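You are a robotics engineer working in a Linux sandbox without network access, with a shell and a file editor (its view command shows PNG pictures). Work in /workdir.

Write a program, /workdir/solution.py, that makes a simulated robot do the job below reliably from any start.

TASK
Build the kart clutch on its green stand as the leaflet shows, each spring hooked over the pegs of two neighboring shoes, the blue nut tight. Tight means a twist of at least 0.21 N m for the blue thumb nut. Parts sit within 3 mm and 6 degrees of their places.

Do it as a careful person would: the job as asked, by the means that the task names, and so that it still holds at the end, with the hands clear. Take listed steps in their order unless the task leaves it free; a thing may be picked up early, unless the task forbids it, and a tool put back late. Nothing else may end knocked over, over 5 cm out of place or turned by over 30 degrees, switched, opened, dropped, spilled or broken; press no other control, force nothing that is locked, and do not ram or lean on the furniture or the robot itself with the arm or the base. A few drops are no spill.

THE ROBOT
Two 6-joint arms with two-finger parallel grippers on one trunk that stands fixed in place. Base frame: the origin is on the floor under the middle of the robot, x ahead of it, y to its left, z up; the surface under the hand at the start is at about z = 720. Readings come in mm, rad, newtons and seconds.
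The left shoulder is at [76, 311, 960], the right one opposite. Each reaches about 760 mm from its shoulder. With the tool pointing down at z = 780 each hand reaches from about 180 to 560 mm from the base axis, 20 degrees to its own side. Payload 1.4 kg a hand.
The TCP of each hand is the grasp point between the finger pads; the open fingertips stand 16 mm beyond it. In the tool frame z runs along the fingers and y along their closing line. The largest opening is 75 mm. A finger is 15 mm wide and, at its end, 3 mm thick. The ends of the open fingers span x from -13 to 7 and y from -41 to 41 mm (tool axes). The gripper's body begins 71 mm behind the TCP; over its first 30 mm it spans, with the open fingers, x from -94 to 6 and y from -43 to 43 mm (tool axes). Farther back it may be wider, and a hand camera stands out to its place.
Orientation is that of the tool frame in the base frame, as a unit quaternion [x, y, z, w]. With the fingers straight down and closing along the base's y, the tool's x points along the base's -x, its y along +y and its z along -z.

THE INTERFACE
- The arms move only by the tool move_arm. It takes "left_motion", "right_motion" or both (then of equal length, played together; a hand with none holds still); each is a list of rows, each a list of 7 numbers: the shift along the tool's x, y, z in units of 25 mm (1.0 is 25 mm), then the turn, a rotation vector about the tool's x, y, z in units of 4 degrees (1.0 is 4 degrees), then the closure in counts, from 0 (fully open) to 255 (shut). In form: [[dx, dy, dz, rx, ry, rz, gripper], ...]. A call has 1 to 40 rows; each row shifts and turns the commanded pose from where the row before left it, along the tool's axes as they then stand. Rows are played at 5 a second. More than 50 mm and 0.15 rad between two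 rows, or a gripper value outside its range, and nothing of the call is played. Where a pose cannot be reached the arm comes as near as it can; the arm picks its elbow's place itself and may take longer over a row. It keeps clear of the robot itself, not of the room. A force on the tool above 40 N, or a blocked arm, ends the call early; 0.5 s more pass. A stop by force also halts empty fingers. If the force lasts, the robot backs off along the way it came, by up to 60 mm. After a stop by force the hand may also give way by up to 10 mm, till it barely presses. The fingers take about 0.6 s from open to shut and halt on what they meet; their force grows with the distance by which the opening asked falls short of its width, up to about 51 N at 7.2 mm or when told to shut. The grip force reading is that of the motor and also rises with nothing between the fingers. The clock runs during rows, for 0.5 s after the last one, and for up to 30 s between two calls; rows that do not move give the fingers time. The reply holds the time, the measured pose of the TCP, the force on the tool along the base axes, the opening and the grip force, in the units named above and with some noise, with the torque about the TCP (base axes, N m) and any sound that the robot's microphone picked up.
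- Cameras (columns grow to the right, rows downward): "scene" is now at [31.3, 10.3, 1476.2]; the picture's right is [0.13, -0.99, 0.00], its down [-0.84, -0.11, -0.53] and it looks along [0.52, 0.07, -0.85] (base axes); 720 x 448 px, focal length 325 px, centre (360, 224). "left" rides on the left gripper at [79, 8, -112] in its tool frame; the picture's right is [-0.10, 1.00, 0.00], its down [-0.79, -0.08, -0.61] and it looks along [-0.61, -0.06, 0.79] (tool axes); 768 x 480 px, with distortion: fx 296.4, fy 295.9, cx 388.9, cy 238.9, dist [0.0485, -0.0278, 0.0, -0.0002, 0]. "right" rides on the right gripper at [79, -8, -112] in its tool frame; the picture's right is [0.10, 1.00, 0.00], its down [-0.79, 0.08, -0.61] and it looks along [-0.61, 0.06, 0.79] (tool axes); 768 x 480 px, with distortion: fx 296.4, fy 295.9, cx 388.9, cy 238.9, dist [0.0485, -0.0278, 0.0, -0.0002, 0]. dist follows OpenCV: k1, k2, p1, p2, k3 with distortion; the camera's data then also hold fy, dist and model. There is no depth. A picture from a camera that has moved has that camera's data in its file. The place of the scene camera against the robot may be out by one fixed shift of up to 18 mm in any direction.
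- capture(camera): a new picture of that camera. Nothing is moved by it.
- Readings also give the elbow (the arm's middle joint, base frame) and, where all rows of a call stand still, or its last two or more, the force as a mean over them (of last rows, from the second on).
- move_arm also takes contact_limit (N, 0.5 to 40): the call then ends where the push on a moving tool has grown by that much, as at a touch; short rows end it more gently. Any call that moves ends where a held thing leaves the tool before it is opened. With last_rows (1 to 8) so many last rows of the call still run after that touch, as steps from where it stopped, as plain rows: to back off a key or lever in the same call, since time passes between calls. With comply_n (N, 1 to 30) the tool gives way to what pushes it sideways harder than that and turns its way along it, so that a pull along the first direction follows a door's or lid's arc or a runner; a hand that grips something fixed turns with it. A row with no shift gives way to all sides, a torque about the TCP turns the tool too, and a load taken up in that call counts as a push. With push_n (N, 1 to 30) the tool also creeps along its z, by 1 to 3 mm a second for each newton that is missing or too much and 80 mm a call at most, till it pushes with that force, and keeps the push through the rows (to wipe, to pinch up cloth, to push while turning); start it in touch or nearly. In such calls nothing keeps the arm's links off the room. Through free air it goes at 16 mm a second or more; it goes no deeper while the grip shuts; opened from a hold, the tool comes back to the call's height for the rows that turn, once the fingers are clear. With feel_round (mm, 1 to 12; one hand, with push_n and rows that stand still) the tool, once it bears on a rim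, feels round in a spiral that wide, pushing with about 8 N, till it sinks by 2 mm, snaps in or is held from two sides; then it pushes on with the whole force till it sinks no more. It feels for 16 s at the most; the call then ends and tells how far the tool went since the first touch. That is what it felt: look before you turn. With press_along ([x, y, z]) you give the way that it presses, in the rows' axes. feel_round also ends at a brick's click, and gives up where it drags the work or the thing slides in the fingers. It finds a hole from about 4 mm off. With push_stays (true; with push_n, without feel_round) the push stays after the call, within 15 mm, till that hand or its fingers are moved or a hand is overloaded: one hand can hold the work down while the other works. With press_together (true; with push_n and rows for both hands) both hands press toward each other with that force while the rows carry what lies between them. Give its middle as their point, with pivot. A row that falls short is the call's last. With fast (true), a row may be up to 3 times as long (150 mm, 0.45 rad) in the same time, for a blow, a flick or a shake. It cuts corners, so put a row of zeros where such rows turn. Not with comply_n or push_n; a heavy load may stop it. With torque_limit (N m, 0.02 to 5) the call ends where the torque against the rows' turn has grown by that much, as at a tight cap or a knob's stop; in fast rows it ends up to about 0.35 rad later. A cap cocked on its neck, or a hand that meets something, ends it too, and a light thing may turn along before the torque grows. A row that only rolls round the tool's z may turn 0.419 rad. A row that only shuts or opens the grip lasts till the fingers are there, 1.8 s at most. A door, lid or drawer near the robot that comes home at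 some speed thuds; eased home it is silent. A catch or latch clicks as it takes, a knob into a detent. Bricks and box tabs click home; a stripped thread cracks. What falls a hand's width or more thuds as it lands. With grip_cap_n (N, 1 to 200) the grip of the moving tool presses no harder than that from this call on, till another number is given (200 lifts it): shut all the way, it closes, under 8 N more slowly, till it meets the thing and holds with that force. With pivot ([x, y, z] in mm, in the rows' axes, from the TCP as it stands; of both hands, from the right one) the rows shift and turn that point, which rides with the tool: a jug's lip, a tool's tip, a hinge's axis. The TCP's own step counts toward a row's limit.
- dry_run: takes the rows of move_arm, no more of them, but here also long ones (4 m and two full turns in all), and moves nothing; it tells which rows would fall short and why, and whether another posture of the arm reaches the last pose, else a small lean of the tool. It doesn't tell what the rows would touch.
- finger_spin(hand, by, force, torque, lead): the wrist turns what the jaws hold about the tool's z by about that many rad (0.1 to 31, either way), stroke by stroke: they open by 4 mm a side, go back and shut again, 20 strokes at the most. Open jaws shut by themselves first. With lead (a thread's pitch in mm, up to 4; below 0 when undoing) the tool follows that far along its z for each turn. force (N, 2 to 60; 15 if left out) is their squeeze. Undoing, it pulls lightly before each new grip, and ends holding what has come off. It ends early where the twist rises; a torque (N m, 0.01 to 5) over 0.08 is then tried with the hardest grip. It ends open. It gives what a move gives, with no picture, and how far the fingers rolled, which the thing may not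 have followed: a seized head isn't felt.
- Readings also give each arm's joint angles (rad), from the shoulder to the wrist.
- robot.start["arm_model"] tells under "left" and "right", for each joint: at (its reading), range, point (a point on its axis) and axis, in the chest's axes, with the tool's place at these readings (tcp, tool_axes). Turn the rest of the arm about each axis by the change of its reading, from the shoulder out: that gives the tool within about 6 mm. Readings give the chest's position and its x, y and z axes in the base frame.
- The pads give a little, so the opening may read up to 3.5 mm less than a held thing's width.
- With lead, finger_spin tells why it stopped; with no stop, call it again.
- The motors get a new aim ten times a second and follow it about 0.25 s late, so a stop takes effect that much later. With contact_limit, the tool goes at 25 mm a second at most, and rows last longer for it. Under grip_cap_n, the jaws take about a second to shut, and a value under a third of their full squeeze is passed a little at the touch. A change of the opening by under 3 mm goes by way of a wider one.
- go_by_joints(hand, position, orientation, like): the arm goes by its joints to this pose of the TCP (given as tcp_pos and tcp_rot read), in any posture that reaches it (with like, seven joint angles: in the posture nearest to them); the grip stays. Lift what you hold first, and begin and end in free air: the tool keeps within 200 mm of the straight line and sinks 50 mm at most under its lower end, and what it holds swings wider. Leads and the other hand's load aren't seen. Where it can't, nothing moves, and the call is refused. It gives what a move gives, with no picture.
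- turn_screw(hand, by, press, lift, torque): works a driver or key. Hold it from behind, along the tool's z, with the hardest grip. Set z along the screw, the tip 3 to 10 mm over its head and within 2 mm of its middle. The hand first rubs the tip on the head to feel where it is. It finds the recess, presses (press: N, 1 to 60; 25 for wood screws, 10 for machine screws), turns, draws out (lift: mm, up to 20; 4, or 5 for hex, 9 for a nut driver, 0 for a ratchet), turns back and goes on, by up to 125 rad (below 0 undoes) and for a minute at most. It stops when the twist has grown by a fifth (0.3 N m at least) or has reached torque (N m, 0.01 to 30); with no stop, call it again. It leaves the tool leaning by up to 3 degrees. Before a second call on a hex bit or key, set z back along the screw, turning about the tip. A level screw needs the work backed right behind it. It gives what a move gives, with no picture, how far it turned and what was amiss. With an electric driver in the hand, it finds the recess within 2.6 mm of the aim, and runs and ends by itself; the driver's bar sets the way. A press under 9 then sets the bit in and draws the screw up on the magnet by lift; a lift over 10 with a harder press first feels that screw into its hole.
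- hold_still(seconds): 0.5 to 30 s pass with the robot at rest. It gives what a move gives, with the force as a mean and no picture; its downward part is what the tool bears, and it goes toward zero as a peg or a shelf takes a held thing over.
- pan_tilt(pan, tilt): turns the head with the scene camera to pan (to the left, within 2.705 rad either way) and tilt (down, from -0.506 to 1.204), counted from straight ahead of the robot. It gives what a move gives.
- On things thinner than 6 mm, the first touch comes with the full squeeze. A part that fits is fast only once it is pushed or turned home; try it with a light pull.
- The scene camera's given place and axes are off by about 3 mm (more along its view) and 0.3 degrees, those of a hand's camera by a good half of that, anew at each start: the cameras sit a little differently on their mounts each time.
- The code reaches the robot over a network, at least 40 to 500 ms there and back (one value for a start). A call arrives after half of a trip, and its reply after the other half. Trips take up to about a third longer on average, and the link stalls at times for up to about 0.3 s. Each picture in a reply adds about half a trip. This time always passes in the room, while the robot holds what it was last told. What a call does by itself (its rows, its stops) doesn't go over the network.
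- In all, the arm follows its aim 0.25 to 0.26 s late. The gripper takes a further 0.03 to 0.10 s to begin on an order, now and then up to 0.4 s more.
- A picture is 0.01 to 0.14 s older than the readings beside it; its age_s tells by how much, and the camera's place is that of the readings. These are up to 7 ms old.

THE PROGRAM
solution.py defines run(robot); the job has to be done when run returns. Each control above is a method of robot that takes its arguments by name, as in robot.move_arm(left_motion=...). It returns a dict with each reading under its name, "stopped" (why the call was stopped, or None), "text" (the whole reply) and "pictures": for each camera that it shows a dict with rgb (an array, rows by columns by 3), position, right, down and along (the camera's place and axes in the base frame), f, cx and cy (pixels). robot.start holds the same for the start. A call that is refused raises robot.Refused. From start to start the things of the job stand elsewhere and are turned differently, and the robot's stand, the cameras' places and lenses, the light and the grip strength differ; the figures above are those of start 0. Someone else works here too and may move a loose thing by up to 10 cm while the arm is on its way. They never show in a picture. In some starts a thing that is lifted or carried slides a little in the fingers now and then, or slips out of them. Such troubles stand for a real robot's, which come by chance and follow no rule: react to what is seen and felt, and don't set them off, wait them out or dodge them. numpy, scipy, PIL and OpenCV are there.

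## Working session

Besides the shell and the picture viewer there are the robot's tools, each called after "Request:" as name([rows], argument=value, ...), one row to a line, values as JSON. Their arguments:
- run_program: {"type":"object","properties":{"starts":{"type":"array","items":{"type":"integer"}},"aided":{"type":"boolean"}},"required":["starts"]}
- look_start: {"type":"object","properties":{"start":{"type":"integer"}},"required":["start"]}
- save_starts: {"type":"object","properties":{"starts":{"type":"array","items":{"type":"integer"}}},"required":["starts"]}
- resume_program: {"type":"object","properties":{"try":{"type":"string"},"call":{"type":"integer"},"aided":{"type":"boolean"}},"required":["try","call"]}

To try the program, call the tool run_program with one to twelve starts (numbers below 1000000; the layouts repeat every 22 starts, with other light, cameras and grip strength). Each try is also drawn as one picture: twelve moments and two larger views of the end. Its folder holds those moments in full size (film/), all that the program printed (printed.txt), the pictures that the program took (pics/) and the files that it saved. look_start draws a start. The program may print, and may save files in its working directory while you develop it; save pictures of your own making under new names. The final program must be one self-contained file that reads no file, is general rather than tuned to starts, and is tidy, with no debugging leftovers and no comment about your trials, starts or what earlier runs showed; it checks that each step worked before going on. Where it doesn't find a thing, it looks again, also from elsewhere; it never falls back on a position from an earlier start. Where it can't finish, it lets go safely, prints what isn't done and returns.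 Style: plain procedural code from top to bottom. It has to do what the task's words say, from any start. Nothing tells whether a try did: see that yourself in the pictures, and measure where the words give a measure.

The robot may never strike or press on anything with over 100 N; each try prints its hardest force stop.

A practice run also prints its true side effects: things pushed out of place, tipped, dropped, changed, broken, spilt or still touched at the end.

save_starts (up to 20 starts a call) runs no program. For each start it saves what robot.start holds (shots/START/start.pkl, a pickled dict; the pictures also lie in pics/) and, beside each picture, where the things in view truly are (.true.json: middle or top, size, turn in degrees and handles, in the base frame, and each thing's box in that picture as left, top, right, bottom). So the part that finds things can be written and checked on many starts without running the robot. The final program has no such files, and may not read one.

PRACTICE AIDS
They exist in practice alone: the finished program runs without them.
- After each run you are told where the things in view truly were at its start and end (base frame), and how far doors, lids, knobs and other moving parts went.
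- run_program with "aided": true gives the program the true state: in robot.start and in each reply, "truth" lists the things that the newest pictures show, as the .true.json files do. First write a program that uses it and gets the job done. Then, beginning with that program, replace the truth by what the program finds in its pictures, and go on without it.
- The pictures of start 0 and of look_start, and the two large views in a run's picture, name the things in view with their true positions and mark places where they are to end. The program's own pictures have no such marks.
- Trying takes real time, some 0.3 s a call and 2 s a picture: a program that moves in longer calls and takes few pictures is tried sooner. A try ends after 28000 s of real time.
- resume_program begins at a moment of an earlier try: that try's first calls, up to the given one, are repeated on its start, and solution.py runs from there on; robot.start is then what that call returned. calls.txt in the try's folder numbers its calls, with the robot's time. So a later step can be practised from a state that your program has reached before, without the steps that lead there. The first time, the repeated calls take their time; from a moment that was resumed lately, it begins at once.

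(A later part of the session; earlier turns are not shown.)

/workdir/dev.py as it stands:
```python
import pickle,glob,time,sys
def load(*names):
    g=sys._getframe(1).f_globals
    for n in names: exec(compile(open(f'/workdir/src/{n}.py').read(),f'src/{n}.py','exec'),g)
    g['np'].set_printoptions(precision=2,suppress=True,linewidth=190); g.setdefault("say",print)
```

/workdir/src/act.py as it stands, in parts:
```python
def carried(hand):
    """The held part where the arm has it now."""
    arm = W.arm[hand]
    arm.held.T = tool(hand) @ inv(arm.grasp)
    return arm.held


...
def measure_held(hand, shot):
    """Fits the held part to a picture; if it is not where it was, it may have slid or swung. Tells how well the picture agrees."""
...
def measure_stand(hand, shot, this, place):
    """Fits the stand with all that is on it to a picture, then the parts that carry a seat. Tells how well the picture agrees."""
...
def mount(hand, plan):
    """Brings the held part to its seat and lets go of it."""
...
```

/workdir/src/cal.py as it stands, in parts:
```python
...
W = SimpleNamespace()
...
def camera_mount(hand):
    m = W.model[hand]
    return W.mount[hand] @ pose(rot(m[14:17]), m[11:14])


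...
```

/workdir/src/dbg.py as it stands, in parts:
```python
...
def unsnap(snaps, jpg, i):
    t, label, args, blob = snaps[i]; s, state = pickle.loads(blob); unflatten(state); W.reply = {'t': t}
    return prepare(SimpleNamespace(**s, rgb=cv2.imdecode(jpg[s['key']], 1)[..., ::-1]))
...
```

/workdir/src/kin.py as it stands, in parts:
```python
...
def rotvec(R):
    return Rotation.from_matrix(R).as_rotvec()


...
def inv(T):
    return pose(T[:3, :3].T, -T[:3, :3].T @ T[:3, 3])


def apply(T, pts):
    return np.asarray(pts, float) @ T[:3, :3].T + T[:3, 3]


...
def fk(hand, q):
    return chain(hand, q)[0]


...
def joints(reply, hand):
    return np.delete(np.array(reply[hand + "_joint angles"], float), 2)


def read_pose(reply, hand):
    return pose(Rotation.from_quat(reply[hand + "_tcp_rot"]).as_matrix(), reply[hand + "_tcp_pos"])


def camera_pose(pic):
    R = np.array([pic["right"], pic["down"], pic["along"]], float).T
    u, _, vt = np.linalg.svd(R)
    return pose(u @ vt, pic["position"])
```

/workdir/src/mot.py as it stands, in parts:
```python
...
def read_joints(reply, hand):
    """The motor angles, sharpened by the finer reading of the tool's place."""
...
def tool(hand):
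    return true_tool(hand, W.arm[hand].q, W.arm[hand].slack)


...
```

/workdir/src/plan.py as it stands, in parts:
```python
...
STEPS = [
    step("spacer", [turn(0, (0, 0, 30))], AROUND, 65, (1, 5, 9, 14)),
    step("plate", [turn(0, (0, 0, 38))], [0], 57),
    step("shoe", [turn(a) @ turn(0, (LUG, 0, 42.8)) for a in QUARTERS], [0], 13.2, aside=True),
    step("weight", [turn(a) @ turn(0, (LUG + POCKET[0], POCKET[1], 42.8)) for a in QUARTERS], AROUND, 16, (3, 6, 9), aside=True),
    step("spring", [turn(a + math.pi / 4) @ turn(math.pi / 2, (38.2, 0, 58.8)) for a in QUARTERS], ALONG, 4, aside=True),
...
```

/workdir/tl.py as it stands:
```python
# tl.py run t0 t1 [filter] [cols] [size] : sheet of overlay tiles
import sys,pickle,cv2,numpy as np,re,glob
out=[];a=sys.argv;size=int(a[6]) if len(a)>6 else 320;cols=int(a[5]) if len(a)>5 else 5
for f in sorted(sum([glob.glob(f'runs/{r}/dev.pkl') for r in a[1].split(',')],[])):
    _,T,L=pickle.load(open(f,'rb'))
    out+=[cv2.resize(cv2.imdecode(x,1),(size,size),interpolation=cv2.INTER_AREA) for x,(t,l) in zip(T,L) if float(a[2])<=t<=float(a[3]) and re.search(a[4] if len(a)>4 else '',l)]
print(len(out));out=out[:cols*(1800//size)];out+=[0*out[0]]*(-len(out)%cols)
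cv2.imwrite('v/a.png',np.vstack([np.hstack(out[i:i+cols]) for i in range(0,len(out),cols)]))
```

```bash
cd /workdir && cat dims2.py; ls shots | head -30; cat shots/1/pics/*scene.true.json | head -c 1800
```

```text
from dims import *
def sprocket(ro,ri,n=12):
    a=np.arange(4*n)//4*2*np.pi/n+np.tile([-.36,-.07,.07,.36],n)*2*np.pi/n
    return np.c_[np.cos(a),np.sin(a)]*np.tile([ri,ro,ro,ri],n)[:,None]
MK={
'stand':(lambda a,t,cr,ch,sr,fl,sh,tr,th:solid(prism(oblong(a,a),0,t),prism(arc(cr),t,ch),prism(dee(sr,fl),ch,sh),prism(arc(tr),sh,th)),dict(a=130.1,t=10.1,cr=20.1,ch=25.3,sr=9.51,fl=7.1,sh=92.2,tr=4.8,th=106.1)),
'spacer':(lambda o,i,h:solid(*ring(o,i,h)),dict(o=15.01,i=10.1,h=8.1)),
'bush':(lambda o,i,h:solid(*ring(o,i,h)),dict(o=12.51,i=10.1,h=40.1)),
'washer':(lambda o,i,h:solid(*ring(o,i,h)),dict(o=15.01,i=5.51,h=2.9)),
'nut':(lambda o,i,h:solid(*ring(o,i,h)),dict(o=16.1,i=5.01,h=14.1)),
'guard':(lambda o,t,ho,hi,h:solid(prism(arc(o),0,t),prism(arc(ho),t,h),prism(arc(hi),0,h,hole=True)),dict(o=46.01,t=2.01,ho=16.1,hi=13.01,h=10.1)),
'drum':(lambda o,t,ho,hi,h:solid(prism(arc(o),0,t),prism(arc(ho),h-3,h),prism(arc(hi),0,h,hole=True)),dict(o=53.01,t=34.01,ho=16.1,hi=13.01,h=50.1)),
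'plate':(lambda o,t,ho,hi,fl,h,ll,lw,lr,lh:solid(prism(arc(o),0,t),prism(arc(ho),t,h),prism(dee(hi,fl),0,h,hole=True),*[prism(oblong(ll,lw,(lr,0))@rot(UP*a)[:2,:2].T,t,lh) for a in QUARTERS]),dict(o=48.01,t=5.1,ho=13.3,hi=9.9,fl=7.5,h=18.01,ll=9.01,lw=4.51,lr=35,lh=18.01)),
'shoe':(lambda o,i,sp,h,sl,sw,sx,pr,px,py,gr,gx,gy,gh:solid(prism(np.vstack([arc(o,(-LUG,0),sp),arc(i,(-LUG,0),sp)[::-1]]),0,h),prism(oblong(sl,sw,(sx,0)),0,h,hole=True),prism(arc(pr,(px,py)),0,h,hole=True),prism(arc(gr,(gx,gy)),h,gh),prism(arc(gr,(gx,-gy)),h,gh)),dict(o=48.01,i=22.01,sp=42.01,h=16.1,sl=11.01,sw=6.4,sx=0,pr=4.85,px=-7,py=12,gr=1.5,gx=5,gy=14.4,gh=24.01)),
'spring':(lambda r,l,e,o,i:solid(prism(arc(r),-l,l,frame=pose(rot([0,math.pi/2,0]),[0,0,4])),*[prism(arc(q,(x,0)),3.8,4.2,hole=q<3.3) for x in (-e,e) for q in (o,i)]),dict(r=3.6,l=12.01,e=18.8,o=4.01,i=2.7)),
}
def refine(kind,R,fixed=(),zs=.5):
    mk,d=MK[kind];names=list(d);x=np.array(list(d.values()),float);x0=x.copy();n=len(x)
    sig=np.array([.05 if k in fixed else 1.5 for k in names]);z0=[guess[kind][2]]*len(R)
    for it in range(8):
        sh=SHAPES[kind]=mk(*x);D=[]
        for k in range(n):
            y=x.copy();y[k]+=1e-5;D.append((mk(*y).points-sh.points)/1e-5)
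        D=np.array(D);N=n+6*len(R);H=np.zeros((N,N));g=np.zeros(N);H[:n,:n]=np.diag(sig**-2.);g[:n]=(x0-x)/sig**2
        for i,(s,p) in enumerate(R):
            p.shape=sh;P,A,at=visible_edges(s,[p]);off,cl,ac=edge_offsets(s,P,A,1.5 if it<3 else 1.);uv=project(s,P)
            sl=np.stack([((project(s,P+.1*a)-uv)*ac).sum(1)*10 for a in p.T[:3,:3].T],1)
            J=np.zeros((len(P),N));J[:,:n]=np.einsum('knj,nj->nk',D[:,at],sl);J[:,n+6*i:n+6*i+6]=np.c_[sl,np.cross(sh.points[at],sl)]
            w=cl/(1+off**2)**2/.7**2;H+=J.T@(J*w[:,None]);g+=J.T@(w*off)
            pr=np.array([9,9,zs,.003,.003,.1 if kind in('plate','shoe','spring','stand') else 1e-4])**-2.;k=n+6*i;H[k:k+6,k:k+6]+=np.diag(pr)
            g[k+2]+=pr[2]*(z0[i]-p.T[2,3]);g[k+3:k+5]+=pr[3]*np.cross(UP,p.T[2,:3])[:2]
        dx=np.linalg.solve(H,g);x+=dx[:n]
        for i,(s,p) in enumerate(R): k=n+6*i;p.T=p.T@pose(rot(dx[k+3:k+6]),dx[k:k+3])
    sd=np.sqrt(np.diag(np.linalg.inv(H)))
    print(kind,' '.join('%s=%.2f(%.2f)'%(a,b,c) for a,b,c in zip(names,x,sd)),[round(p.T[2,3],1) for s,p in R])
if __name__=='__main__':
    t=[]
    for kind,fx in dict(stand=(),plate=('o',),shoe=(),spacer=('h',),bush=('h',),washer=('h',),nut=(),guard=('o',),drum=('o',),spring=()).items():
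        SHAPES[kind]=MK[kind][0](*MK[kind][1].values())
        R=fitall([kind]);refine(kind,R,fx)
        if kind in('spacer','bush','washer','guard','spring'): t+=[draw(s,[p]) for s,p in R]
    sheet(t,'v/a.png',5)
0
1
10
11
12
13
14
15
16
17
18
19
2
3
4
5
6
7
8
9
{"time_s": 0.0, "things": [{"name": "black spacer", "centre": [481.0, 612.0, 724.0], "size": [30.0, 30.0, 8.0], "yaw": 101.0, "tilt": 0, "foot_top_z": [720.0, 728.0], "box": [208, 137, 220, 147]}, {"name": "drive plate", "centre": [563.0, 324.0, 729.0], "size": [96.0, 96.0, 18.0], "yaw": 25.0, "tilt": 0, "foot_top_z": [720.0, 738.0], "box": [310, 155, 332, 163]}, {"name": "clutch shoe", "centre": [518.0, -308.0, 732.0], "size": [32.0, 64.0, 24.0], "yaw": 53.0, "tilt": 0, "foot_top_z": [720.0, 744.0], "box": [551, 220, 575, 240]}, {"name": "brass weight", "centre": [361.0, 86.0, 732.0], "size": [9.0, 9.0, 25.0], "yaw": 114.0, "tilt": 0, "foot_top_z": [720.0, 745.0]}, {"name": "red spring", "centre": [435.0, -167.0, 735.0], "size": [45.0, 8.0, 8.0], "yaw": -97.0, "tilt": 0, "foot_top_z": [731.0, 739.0], "box": [489, 236, 509, 246]}, {"name": "clutch shoe", "centre": [320.0, -154.0, 732.0], "size": [32.0, 64.0, 24.0], "yaw": 0.0, "tilt": 0, "foot_top_z": [720.0, 744.0], "box": [468, 277, 500, 296]}, {"name": "brass weight", "centre": [390.0, -186.0, 725.0], "size": [9.0, 9.0, 25.0], "yaw": 82.0, "tilt": 90, "foot_top_z": [719.0, 730.0], "box": [499, 257, 506, 268]}, {"name": "red spring", "centre": [484.0, -173.0, 735.0], "size": [45.0, 8.0, 8.0], "yaw": -97.0, "tilt": 0, "foot_top_z": [731.0, 739.0], "box": [495, 219, 514, 228]}, {"name": "clutch shoe", "centre": [414.0, 1.0, 732.0], "size": [32.0, 64.0, 24.0], "yaw": -7.0, "tilt": 0, "foot_top_z": [720.0, 744.0], "box": [413, 220, 439, 237]}, {"name": "brass weight",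 "centre": [601.0, -232.0, 736.0], "size": [9.0, 9.0, 25.0], "yaw": -168.0, "tilt": 0, "foot_top_z": [724.0, 749.0], "box": [532, 187, 540, 195]}, {"name": "red spring", "centre": [534.0, -179.0, 735.0], "size": [45.0, 8.0, 8.0], "yaw": -97.0, "tilt": 0, "foo
```

```bash
cd /workdir && python3 tl.py '014_start1' 140 420 'stand' 3 600
```

```text
14
```

View /workdir/v/a.png

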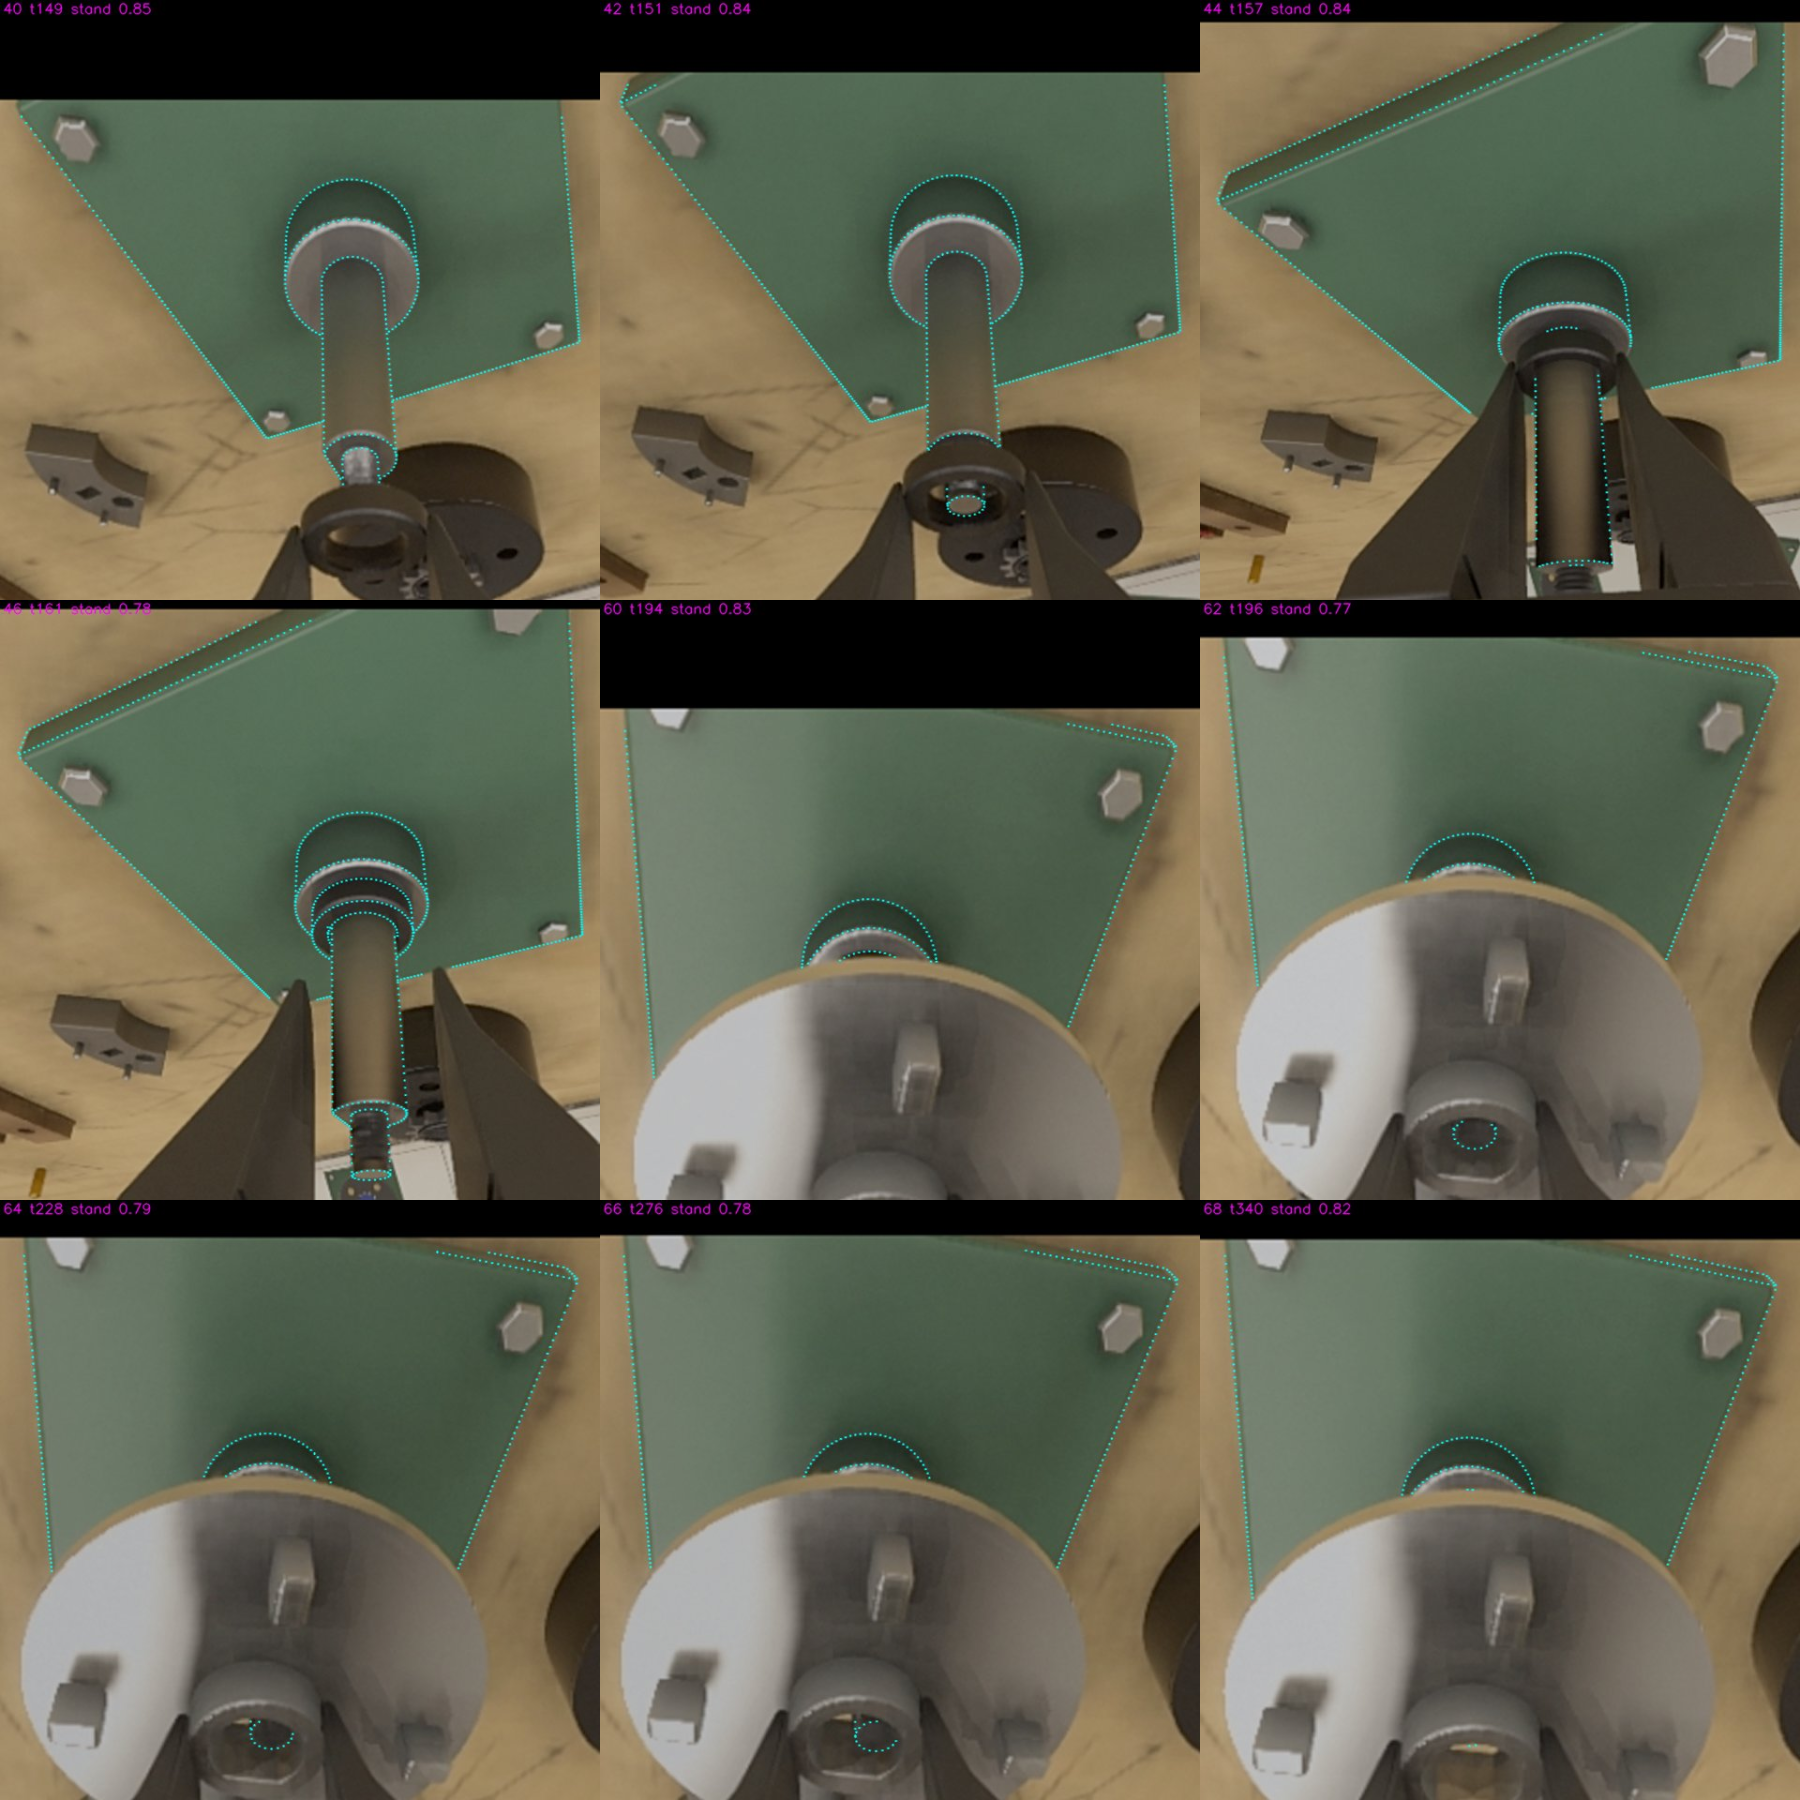

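```bash
cd /workdir && python3 tl.py '014_start1' 380 401 '' 3 600
```

```text
5
```

View /workdir/v/a.png

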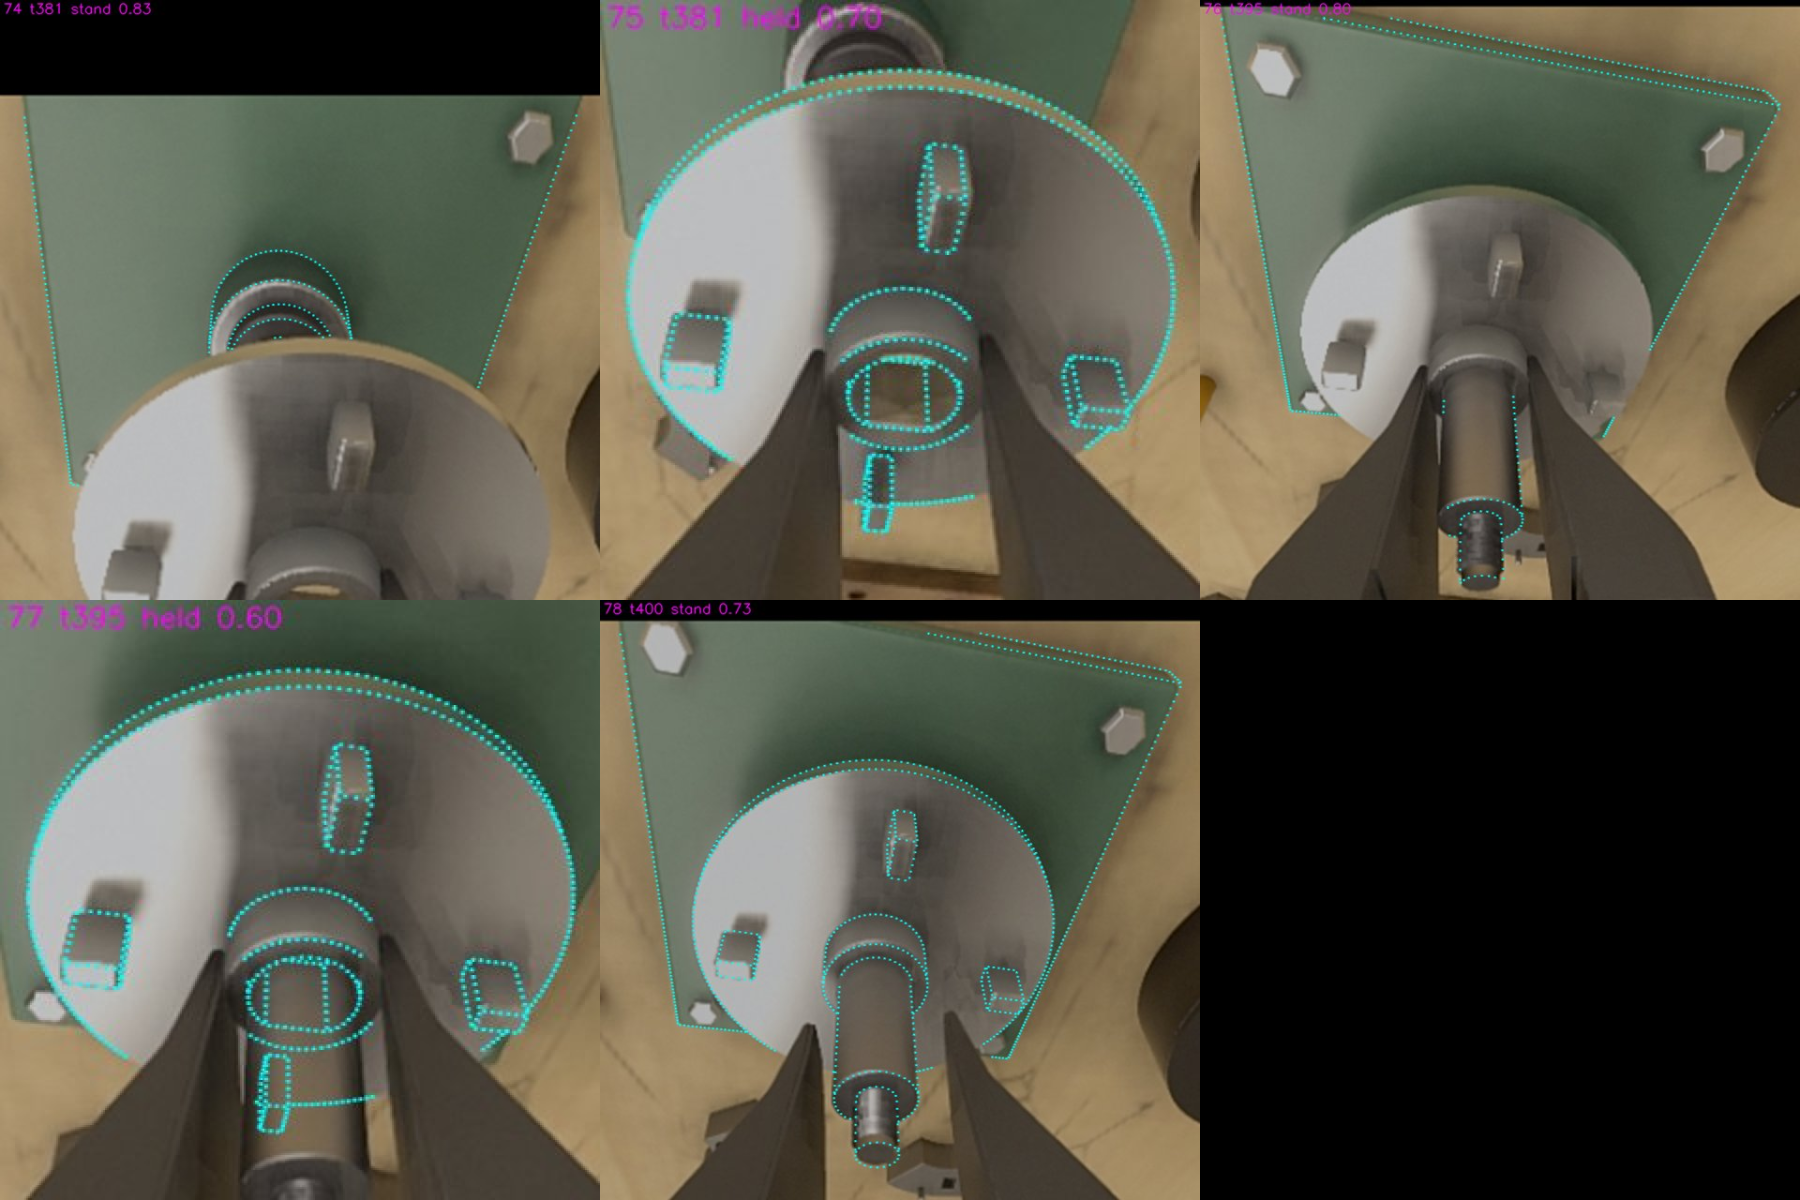

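```bash
cd /workdir && cat > t43.py <<'E'
from dev import *
load('kin','cal','shape','hand','see','find','mot','know','plan','act','dbg')
S,J=pickle.load(open('runs/014_start1/snaps.pkl','rb'))
for i,(t,l,a,_) in enumerate(S):
    if l=='stand' and 190<t<402:
        shot=unsnap(S,J,i);h=a[0]
        if not W.arm[h].held: continue
        say=lambda *a:None
        measure_stand(h,shot,STEPS[1],0);measure_held(h,shot)
        p=carried(h).T;s=W.built[0].T
        d=inv(s)@p
        print(t,'rel in stand',d[:3,3],np.degrees(rotvec(d[:3,:3])),'cam in stand',apply(inv(s),shot.C[:3,3]),'Cdiff',(inv(shot.C)@tool(h)@camera_mount(h))[:3,3])
E
python3 t43.py
```

```text
194.2 rel in stand [ -2.25   0.44 110.2 ] [0.48 0.58 0.8 ] cam in stand [-101.65  -18.21  226.25] Cdiff [ 0. -0. -0.]
196.3 rel in stand [-1.7  -1.08 98.8 ] [-0.06  0.26 -0.26] cam in stand [-102.04  -16.86  214.45] Cdiff [ 0. -0. -0.]
228.7 rel in stand [-1.48 -3.61 99.29] [-0.49  0.07 -0.19] cam in stand [-102.16  -18.71  214.7 ] Cdiff [ 0. -0.  0.]
276.4 rel in stand [-1.71 -4.79 97.64] [ 0.09 -0.03 -0.06] cam in stand [-102.51  -21.34  212.75] Cdiff [0. 0. 0.]
340.2 rel in stand [ -3.43  -0.14 110.03] [-0.5   0.77  0.39] cam in stand [-102.59  -16.29  226.59] Cdiff [0. 0. 0.]
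373.3 rel in stand [  1.83   3.04 117.03] [ 1.13 -1.    0.28] cam in stand [-100.29  -16.42  230.48] Cdiff [-0. -0.  0.]
377.4 rel in stand [  3.11   5.38 108.68] [ 1.5  -0.73 -0.08] cam in stand [-98.48 -14.33 222.62] Cdiff [ 0. -0.  0.]
381.2 rel in stand [  2.88   5.52 108.96] [ 2.16 -0.82  0.41] cam in stand [-98.93 -16.46 222.15] Cdiff [0. 0. 0.]
395.6 rel in stand [-0.5  -0.06 38.26] [-0.05 -0.13 -0.29] cam in stand [-100.71  -17.03  153.69] Cdiff [-0. -0.  0.]
```

```bash
cd /workdir && cat > t44.py <<'E'
from dev import *
load('kin','cal','shape','hand','see','find','mot','know','plan','act','dbg')
C,D=pickle.load(open('runs/014_start1/calls.pkl','rb'))
S,J=pickle.load(open('runs/014_start1/snaps.pkl','rb'))
seen=set()
for i,(t,l,a,_) in enumerate(S):
    if t in seen: continue
    seen.add(t)
    shot=unsnap(S,J,i);h=shot.hand
    r=[c[3] for c in C if c[3].get('t')==t and h+'_tcp_pos' in c[3]][0]
    T=read_pose(r,h);q=read_joints(r,h)
    m=inv(T)@shot.given
    print(t,l,'cam in tcp',m[:3,3],np.degrees(rotvec(m[:3,:3]@W.mount[h][:3,:3].T)),'dq',(shot.q-q)*1e3,'dp',fk(h,shot.q)[:3,3]-T[:3,3], 'fk',fk(h,q)[:3,3]-T[:3,3])
print(W.mount[h][:3,3])
E
python3 t44.py
```

```text
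142.5 held cam in tcp [  78.78    9.86 -113.18] [ 0.01  0.09 -0.04] dq [-2.63  3.71 -7.74  5.78 -0.77 -2.52] dp [-0.37  1.41 -0.01] fk [ 0.   -0.   -0.03]
149.3 stand cam in tcp [  79.59    9.43 -113.58] [ 0.09  0.02 -0.01] dq [-1.98 -1.84  2.22 -0.83 -1.48 -1.54] dp [-0.15  0.8   0.18] fk [-0.03  0.05  0.02]
151.4 stand cam in tcp [  79.74    9.09 -113.49] [ 0.06 -0.07 -0.06] dq [-1.52 -2.27  2.71 -1.36 -1.02 -0.7 ] dp [-0.18  0.59  0.22] fk [-0.02 -0.01 -0.02]
157.8 stand cam in tcp [  80.12    8.74 -113.57] [ 0.02 -0.01 -0.11] dq [-0.53 -2.47  4.4  -2.09  0.04  0.37] dp [-0.66  0.49  0.02] fk [ 0.02  0.01 -0.02]
161.2 stand cam in tcp [  80.02    9.02 -113.99] [ 0.01  0.1  -0.06] dq [-1.04 -2.55  3.35  0.38 -0.19 -0.04] dp [-0.82  0.76  0.22] fk [-0.06  0.04  0.07]
186.4 held cam in tcp [  78.5     9.83 -113.55] [ 0.08 -0.04 -0.01] dq [-2.75 -1.72  1.28 -0.68  0.13 -3.15] dp [-0.11  1.46  0.57] fk [-0.06 -0.05  0.05]
194.2 stand cam in tcp [  80.68    7.17 -113.37] [ 0.07 -0.01 -0.08] dq [-0.67 -6.45 11.42 -4.57 -0.77 -0.14] dp [-1.68  0.76 -0.06] fk [-0.09 -0.01  0.08]
196.3 stand cam in tcp [  80.33    7.37 -113.37] [ 0.03 -0.04  0.1 ] dq [-0.34 -6.6  10.95 -4.28 -1.62 -1.45] dp [-1.55  0.44  0.05] fk [ 0.02 -0.05 -0.01]
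208.5 contact cam in tcp [  80.74    7.19 -113.46] [ 0.05  0.02 -0.05] dq [-1.09 -6.86 12.04 -4.68 -1.43 -0.75] dp [-1.7   0.92 -0.04] fk [-0.    0.02  0.04]
223.0 contact cam in tcp [  80.46    7.17 -113.53] [ 0.07 -0.04 -0.05] dq [-0.41 -6.17  9.69 -2.81 -1.06  0.09] dp [-1.65  0.56  0.19] fk [-0.04 -0.03 -0.01]
228.7 stand cam in tcp [  80.83    7.16 -113.35] [-0.04 -0.01 -0.01] dq [-1.17 -6.27 11.05 -4.01 -1.1  -0.92] dp [-1.62  0.96 -0.11] fk [-0.04  0.01 -0.01]
231.8 contact cam in tcp [  80.72    7.16 -113.54] [0.01 0.02 0.02] dq [-0.66 -6.8  11.53 -4.06 -0.32 -0.86] dp [-1.75  0.89  0.04] fk [-0.04 -0.03  0.02]
251.4 contact cam in tcp [  80.56    7.16 -113.32] [ 0.08 -0.03 -0.03] dq [-0.32 -6.17 10.74 -3.7  -1.04 -0.32] dp [-1.73  0.61 -0.06] fk [ 0.01 -0.01 -0.  ]
264.8 contact cam in tcp [  80.51    7.26 -113.45] [ 0.11 -0.   -0.01] dq [-0.46 -6.31 10.57 -3.3  -1.17  0.17] dp [-1.72  0.65  0.04] fk [ 0.03 -0.02 -0.  ]
276.4 stand cam in tcp [  80.74    7.08 -113.37] [ 0.04  0.03 -0.12] dq [-1.14 -6.5  11.77 -4.9  -1.17  0.17] dp [-1.69  0.9  -0.15] fk [-0.05 -0.01  0.03]
279.4 contact cam in tcp [  80.72    7.16 -113.26] [ 0.11 -0.1  -0.  ] dq [-0.24 -6.6  11.17 -3.73 -1.05 -0.47] dp [-1.84  0.63 -0.01] fk [-0.02  0.   -0.03]
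299.5 contact cam in tcp [  80.82    6.99 -113.44] [ 0.    0.01 -0.06] dq [-0.73 -6.69 11.95 -4.61 -0.28  0.5 ] dp [-1.82  0.93 -0.06] fk [-0.07 -0.    0.06]
340.2 stand cam in tcp [  80.62    6.99 -113.49] [0.09 0.08 0.  ] dq [-0.34 -6.23 10.62 -1.7  -0.82  0.21] dp [-2.05  0.78 -0.04] fk [ 0.03  0.   -0.04]
373.3 stand cam in tcp [  80.75    7.03 -113.81] [-0.04  0.13  0.01] dq [ 0.15 -7.78 13.   -4.55  2.74 -0.76] dp [-1.83  1.15  0.05] fk [-0.04  0.01  0.05]
377.4 stand cam in tcp [  80.55    7.4  -113.66] [ 0.09  0.02 -0.03] dq [-0.51 -6.45 10.27 -3.04 -0.32 -0.02] dp [-1.57  0.81  0.15] fk [0.04 0.01 0.  ]
381.2 stand cam in tcp [  80.95    6.93 -113.29] [ 0.13 -0.03 -0.09] dq [-0.52 -6.75 12.13 -3.65 -1.   -0.01] dp [-2.08  0.86 -0.22] fk [-0.03  0.02 -0.02]
395.6 stand cam in tcp [  80.62    7.4  -113.26] [ 0.14  0.03 -0.03] dq [-0.47 -6.03 12.06 -5.73 -0.75 -0.21] dp [-1.67  0.78 -0.21] fk [ 0.08  0.02 -0.01]
400.1 stand cam in tcp [  80.96    6.65 -113.85] [ 0.14  0.04 -0.1 ] dq [-0.75 -7.61 12.43 -2.14 -1.14 -0.11] dp [-2.4   1.05  0.3 ] fk [-0.01 -0.02  0.02]
414.7 held cam in tcp [  79.8     9.11 -113.92] [ 0.15 -0.1   0.07] dq [-0.31 -6.78  9.77 -5.59 -1.03 -1.3 ] dp [-0.18  0.19  0.82] fk [0.02 0.01 0.01]
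422.4 stand cam in tcp [  80.62    6.85 -113.13] [ 0.02 -0.03  0.1 ] dq [-0.32 -8.89 16.47 -6.99 -0.71 -1.41] dp [-1.86  1.14 -0.04] fk [-0.06  0.01  0.02]
424.5 stand cam in tcp [  80.27    7.1  -113.03] [ 0.09 -0.    0.03] dq [-0.18 -8.44 15.91 -7.29 -1.39 -0.92] dp [-1.66  0.83 -0.18] fk [ 0.1  -0.03 -0.05]
430.6 contact cam in tcp [  80.64    6.77 -112.88] [ 0.08 -0.07  0.1 ] dq [-0.19 -9.33 18.01 -8.03 -1.16 -0.25] dp [-2.06  1.09 -0.22] fk [ 0.04 -0.02 -0.04]
443.6 contact cam in tcp [  80.69    6.74 -112.99] [ 0.05 -0.03  0.03] dq [-0.28 -8.94 17.24 -7.57 -0.71 -0.16] dp [-1.95  1.18 -0.17] fk [ 0.05  0.02 -0.02]
461.4 stand cam in tcp [  80.58    6.62 -112.89] [ 0.04 -0.02  0.01] dq [-0.09 -8.83 17.33 -7.78 -0.82  0.28] dp [-2.03  1.09 -0.26] fk [-0.01  0.04 -0.02]
464.7 contact cam in tcp [  80.57    6.49 -113.13] [-0.03  0.01 -0.05] dq [-0.22 -8.88 16.92 -7.77 -0.22  0.78] dp [-1.92  1.14 -0.09] fk [-0.02  0.    0.01]
484.0 contact cam in tcp [  80.52    6.62 -113.07] [ 0.07 -0.04  0.  ] dq [ 0.05 -9.08 17.17 -7.94 -0.69  0.88] dp [-2.06  1.01 -0.09] fk [-0.02  0.02  0.02]
497.3 contact cam in tcp [  80.76    6.43 -113.18] [-0.05 -0.02 -0.01] dq [-0.42 -8.93 16.7  -7.16 -0.23 -0.31] dp [-1.98  1.31 -0.02] fk [-0.09  0.03  0.01]
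505.4 contact cam in tcp [  80.37    6.81 -113.11] [ 0.14  0.04 -0.02] dq [ 0.08 -8.51 16.78 -7.6  -0.05 -0.34] dp [-1.96  1.04 -0.14] fk [-0.01 -0.05  0.08]
516.2 stand cam in tcp [  80.5     6.72 -113.17] [ 0.15  0.01 -0.07] dq [-0.28 -9.76 18.05 -8.04 -1.19 -0.26] dp [-2.01  1.09 -0.02] fk [ 0.08 -0.03  0.03]
519.7 contact cam in tcp [  80.58    6.91 -113.05] [ 0.05  0.03 -0.01] dq [-0.44 -7.94 15.55 -6.86 -0.63 -0.03] dp [-1.79  1.11 -0.2 ] fk [ 0.01 -0.01 -0.01]
528.5 contact cam in tcp [  80.76    6.85 -113.09] [ 0.07 -0.05  0.05] dq [-0.48 -9.14 17.18 -7.17 -1.28 -0.69] dp [-1.96  1.15 -0.07] fk [ 0.03  0.   -0.02]
554.5 contact cam in tcp [  80.73    6.5  -112.84] [ 0.03 -0.02 -0.06] dq [-0.2  -9.06 18.54 -8.93 -0.56  1.29] dp [-2.08  1.15 -0.36] fk [-0.01  0.02  0.04]
585.2 stand cam in tcp [  80.57    6.54 -112.93] [-0.01 -0.05 -0.07] dq [ -0.   -10.    19.03  -9.38  -0.46   0.26] dp [-1.93  0.95 -0.18] fk [ 0.   -0.05 -0.02]
614.1 stand cam in tcp [  80.62    6.76 -113.13] [ 0.02 -0.06  0.08] dq [-0.28 -9.41 16.69 -6.58 -1.04 -0.57] dp [-1.94  1.05  0.11] fk [ 0.03 -0.01 -0.04]
617.8 stand cam in tcp [  80.81    6.53 -112.88] [-0.07 -0.09  0.01] dq [ -0.45 -10.53  20.44 -11.36  -0.82  -0.49] dp [-1.92  1.14 -0.2 ] fk [-0.09  0.02  0.09]
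620.9 stand cam in tcp [  80.34    6.52 -113.15] [-0.01 -0.05  0.08] dq [ 0.58 -9.93 17.98 -8.13 -0.85  0.15] dp [-2.12  0.76  0.01] fk [ 0.05 -0.02 -0.07]
639.3 stand cam in tcp [  80.8     6.43 -112.97] [ 0.07  0.03 -0.05] dq [-0.48 -9.36 18.56 -8.11 -0.79  0.88] dp [-2.23  1.33 -0.27] fk [ 0.   -0.   -0.06]
643.0 stand cam in tcp [  80.54    6.47 -113.26] [ 0.21  0.01 -0.05] dq [ 0.23 -8.56 15.76 -4.51 -1.32  0.89] dp [-2.46  1.02  0.1 ] fk [-0.01  0.04  0.04]
[  79.41    8.52 -113.27]
```

```bash
cd /workdir && cat > t45.py <<'E'
from dev import *
import json
load('kin','cal','shape','hand','see','find','mot','know','plan','act','dbg')
for run in ('014_start1','014_start2','014_start11','014_start14'):
    C,D=pickle.load(open(f'runs/{run}/calls.pkl','rb'))
    rows={'left':[],'right':[]};last=None
    for n,name,kw,r,_ in C:
        if name=='capture' and kw['camera']!='scene':
            f=glob.glob(f'runs/{run}/pics/{n:03d}_{kw["camera"]}.json')
            if not f: continue
            j=json.load(open(f[0]))
            if not rows['left']: print(list(j)) if run=='014_start1' else 0
            rows[kw['camera']].append((read_pose(last,kw['camera']),camera_pose(j),n))
        elif 'left_tcp_pos' in r: last=r
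    for h,R in rows.items():
        if len(R)<5: continue
        A=np.vstack([np.c_[T[:3,:3],np.eye(3)] for T,c,n in R]);y=np.concatenate([c[:3,3]-T[:3,3] for T,c,n in R])
        x=np.linalg.lstsq(A,y,rcond=None)[0];res=(y-A@x).reshape(-1,3)
        M=Rotation.from_matrix([T[:3,:3].T@c[:3,:3] for T,c,n in R]);mm=M.mean();e=(M*mm.inv()).as_rotvec()
        print(run,h,len(R),'m',x[:3],'b',x[3:],'res',res.std(0),abs(res).max(0),'rot',np.degrees(mm.as_rotvec()),np.degrees(e.std(0)))
E
python3 t45.py; ls runs/014_start1/pics | head
```

```text
['position', 'right', 'down', 'along', 'f', 'cx', 'cy', 'fy', 'dist', 'model', 'age_s']
014_start1 left 20 m [ 78.86  -5.1  -70.83] b [-18.79  49.25  32.47] res [ 77.84 121.7   50.03] [152.94 328.02 129.23] rot [-32.28 -31.68  84.65] [11.33 11.97 57.71]
014_start2 left 17 m [  66.42  -44.3  -104.45] b [11.7  84.19 13.56] res [ 88.12 145.97  50.79] [138.7  315.44 124.05] rot [-26.16 -33.46  92.74] [10.83 11.85 61.1 ]
014_start11 left 12 m [ -12.3   -73.2  -129.77] b [ 11.91 114.99 -62.24] res [99.85 53.94 38.23] [162.2  100.07  73.42] rot [-31.97 -30.91  85.53] [10.44 22.72 45.75]
014_start14 left 7 m [  -9.17 -160.45 -452.08] b [ 130.6    88.11 -353.37] res [43.76 57.03 42.58] [80.04 90.79 78.36] rot [-36.39 -16.78  61.46] [10.58 15.14 61.99]
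014_start14 right 17 m [-268.39  173.79   51.87] b [-332.88 -202.59   48.47] res [135.19 105.05  60.34] [325.41 242.52 122.47] rot [-40.61 -29.14  69.83] [ 7.72 21.15 25.73]
000_left.json
000_left.png
000_right.json
000_right.png
000_scene.json
000_scene.png
005_left.json
005_left.png
007_left.json
007_left.png
```

```bash
cd /workdir && ls runs/014_start1/pics | grep json | tr '\n' ' '; head -20 runs/014_start1/calls.txt | cut -c1-120; python3 - <<'E'
import pickle
C,D=pickle.load(open('/workdir/runs/014_start1/calls.pkl','rb'))
print([(c[0],c[1]) for c in C[:24]])
print([c[3] for c in C if c[1]=='capture'][0])
E
```

```text
000_left.json 000_right.json 000_scene.json 005_left.json 007_left.json 010_left.json 012_left.json 015_left.json 017_left.json 020_left.json 022_left.json 025_left.json 029_right.json 031_right.json 034_right.json 037_right.json 040_right.json 042_right.json 045_right.json 047_right.json 050_right.json 055_scene.json 058_left.json 060_left.json 063_left.json 066_left.json 068_left.json 070_left.json 073_left.json 077_left.json 079_left.json 083_left.json 086_left.json 089_left.json 091_left.json 094_left.json 097_left.json 099_left.json 101_left.json 103_left.json 107_left.json 109_left.json 117_left.json 126_left.json 131_left.json 133_left.json 142_left.json 148_left.json 156_left.json 158_left.json 170_left.json 184_left.json 193_left.json 196_left.json 198_left.json 207_left.json 210_left.json 212_left.json 216_left.json 218_left.json 220_left.json 222_left.json 225_left.json 227_left.json 232_left.json 237_left.json 248_left.json 250_left.json 259_left.json 264_left.json 270_left.json 274_left.json 276_left.json 281_left.json 293_left.json 303_left.json 312_left.json 315_left.json 317_left.json 328_left.json 331_left.json 334_left.json 337_left.json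 339_left.json 341_left.json 1 3.5 s move_arm
2 6.6 s move_arm
3 8.4 s move_arm
4 8.6 s capture
5 11.0 s move_arm
6 11.2 s capture
7 16.1 s move_arm
8 16.2 s capture
9 19.7 s move_arm
10 19.9 s capture
11 23.8 s move_arm
12 24.0 s capture
13 26.2 s move_arm
14 26.4 s capture
15 31.3 s move_arm
16 31.5 s capture
17 34.6 s move_arm
18 34.8 s capture
19 37.7 s move_arm
20 37.9 s capture
[(1, 'move_arm'), (2, 'move_arm'), (3, 'move_arm'), (4, 'capture'), (5, 'move_arm'), (6, 'capture'), (7, 'move_arm'), (8, 'capture'), (9, 'move_arm'), (10, 'capture'), (11, 'move_arm'), (12, 'capture'), (13, 'move_arm'), (14, 'capture'), (15, 'move_arm'), (16, 'capture'), (17, 'move_arm'), (18, 'capture'), (19, 'move_arm'), (20, 'capture'), (21, 'move_arm'), (22, 'move_arm'), (23, 'capture'), (24, 'move_arm')]
{'stopped': None, 'text': 'taken', 'taken': ''}
```

```bash
cd /workdir && cat > t45.py <<'E'
from dev import *
import json
load('kin','cal','shape','hand','see','find','mot','know','plan','act','dbg')
for run in ('014_start1','014_start2','014_start11','014_start14'):
    C,D=pickle.load(open(f'runs/{run}/calls.pkl','rb'))
    rows={'left':[],'right':[]};last=None
    files=sorted(glob.glob(f'runs/{run}/pics/*.json'))[3:];k=0
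    for n,name,kw,r,_ in C:
        if name=='capture':
            f=files[k];k+=1;assert kw['camera'] in f
            if kw['camera']=='scene': continue
            j=json.load(open(f))
            rows[kw['camera']].append((read_pose(last,kw['camera']),camera_pose(j),n,joints(last,kw['camera'])))
        elif 'left_tcp_pos' in r: last=r
    for h,R in rows.items():
        if len(R)<5: continue
        A=np.vstack([np.c_[T[:3,:3],np.eye(3)] for T,c,n,q in R]);y=np.concatenate([c[:3,3]-T[:3,3] for T,c,n,q in R])
        x=np.linalg.lstsq(A,y,rcond=None)[0];res=(y-A@x).reshape(-1,3)
        M=Rotation.from_matrix([T[:3,:3].T@c[:3,:3] for T,c,n,q in R]);mm=M.mean();e=(M*mm.inv()).as_rotvec()
        print(run,h,len(R),'m',x[:3],'b',x[3:],'res',res.std(0),abs(res).max(0),'rot',np.degrees(mm.as_rotvec()),np.degrees(e.std(0)))
        d=np.array([T[:3,3]-fk(h,q)[:3,3] for T,c,n,q in R]);print('    tcp-fk',d.mean(0),d.std(0))
E
python3 t45.py
```

```text
014_start1 left 72 m [  78.98    7.73 -112.22] b [-1.03  1.59  0.89] res [0.29 0.25 0.23] [0.78 0.83 0.86] rot [-28.41 -31.37  91.77] [0.09 0.07 0.12]
    tcp-fk [ 0.05 -0.01 -0.01] [0.27 0.31 0.3 ]
014_start1 right 9 m [  79.24   -7.86 -111.81] b [-0.13  0.47  0.87] res [0.35 0.26 0.26] [0.67 0.55 0.35] rot [-30.58 -27.75  81.07] [0.14 0.1  0.25]
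    tcp-fk [ 0.02 -0.01  0.03] [0.22 0.25 0.2 ]
014_start2 left 75 m [  78.99    7.68 -112.  ] b [0.88 1.22 0.93] res [0.21 0.2  0.23] [0.57 0.83 0.8 ] rot [-28.5  -31.37  91.79] [0.06 0.08 0.09]
    tcp-fk [ 0.01 -0.04 -0.01] [0.3  0.25 0.3 ]
014_start2 right 9 m [  79.09   -7.81 -112.12] b [0.29 0.54 0.52] res [0.24 0.22 0.18] [0.46 0.47 0.28] rot [-30.59 -27.75  81.15] [0.1  0.08 0.14]
    tcp-fk [-0.09  0.03 -0.14] [0.25 0.24 0.17]
014_start11 left 55 m [  79.08    7.56 -112.36] b [ 1.01 -1.71  0.68] res [0.38 0.3  0.38] [1.14 0.98 1.6 ] rot [-28.48 -31.37  91.8 ] [0.09 0.11 0.15]
    tcp-fk [ 0.01  0.01 -0.03] [0.3  0.27 0.34]
014_start11 right 9 m [  79.29   -7.68 -111.26] b [ 0.61 -0.37  1.44] res [0.28 0.27 0.27] [0.56 0.49 0.44] rot [-30.53 -27.81  81.12] [0.16 0.11 0.17]
    tcp-fk [ 0.06  0.09 -0.01] [0.22 0.31 0.35]
014_start14 left 62 m [  79.14    7.67 -112.16] b [-0.44 -1.5   0.76] res [0.46 0.29 0.54] [1.51 0.85 2.73] rot [-28.48 -31.37  91.75] [0.09 0.1  0.16]
    tcp-fk [0.07 0.03 0.01] [0.33 0.29 0.38]
014_start14 right 85 m [  79.11   -7.9  -112.29] b [ 0.23 -0.39  0.31] res [0.32 0.28 0.39] [0.87 0.88 1.93] rot [-30.58 -27.72  81.05] [0.08 0.1  0.13]
    tcp-fk [-0.02  0.02  0.03] [0.29 0.28 0.34]
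```

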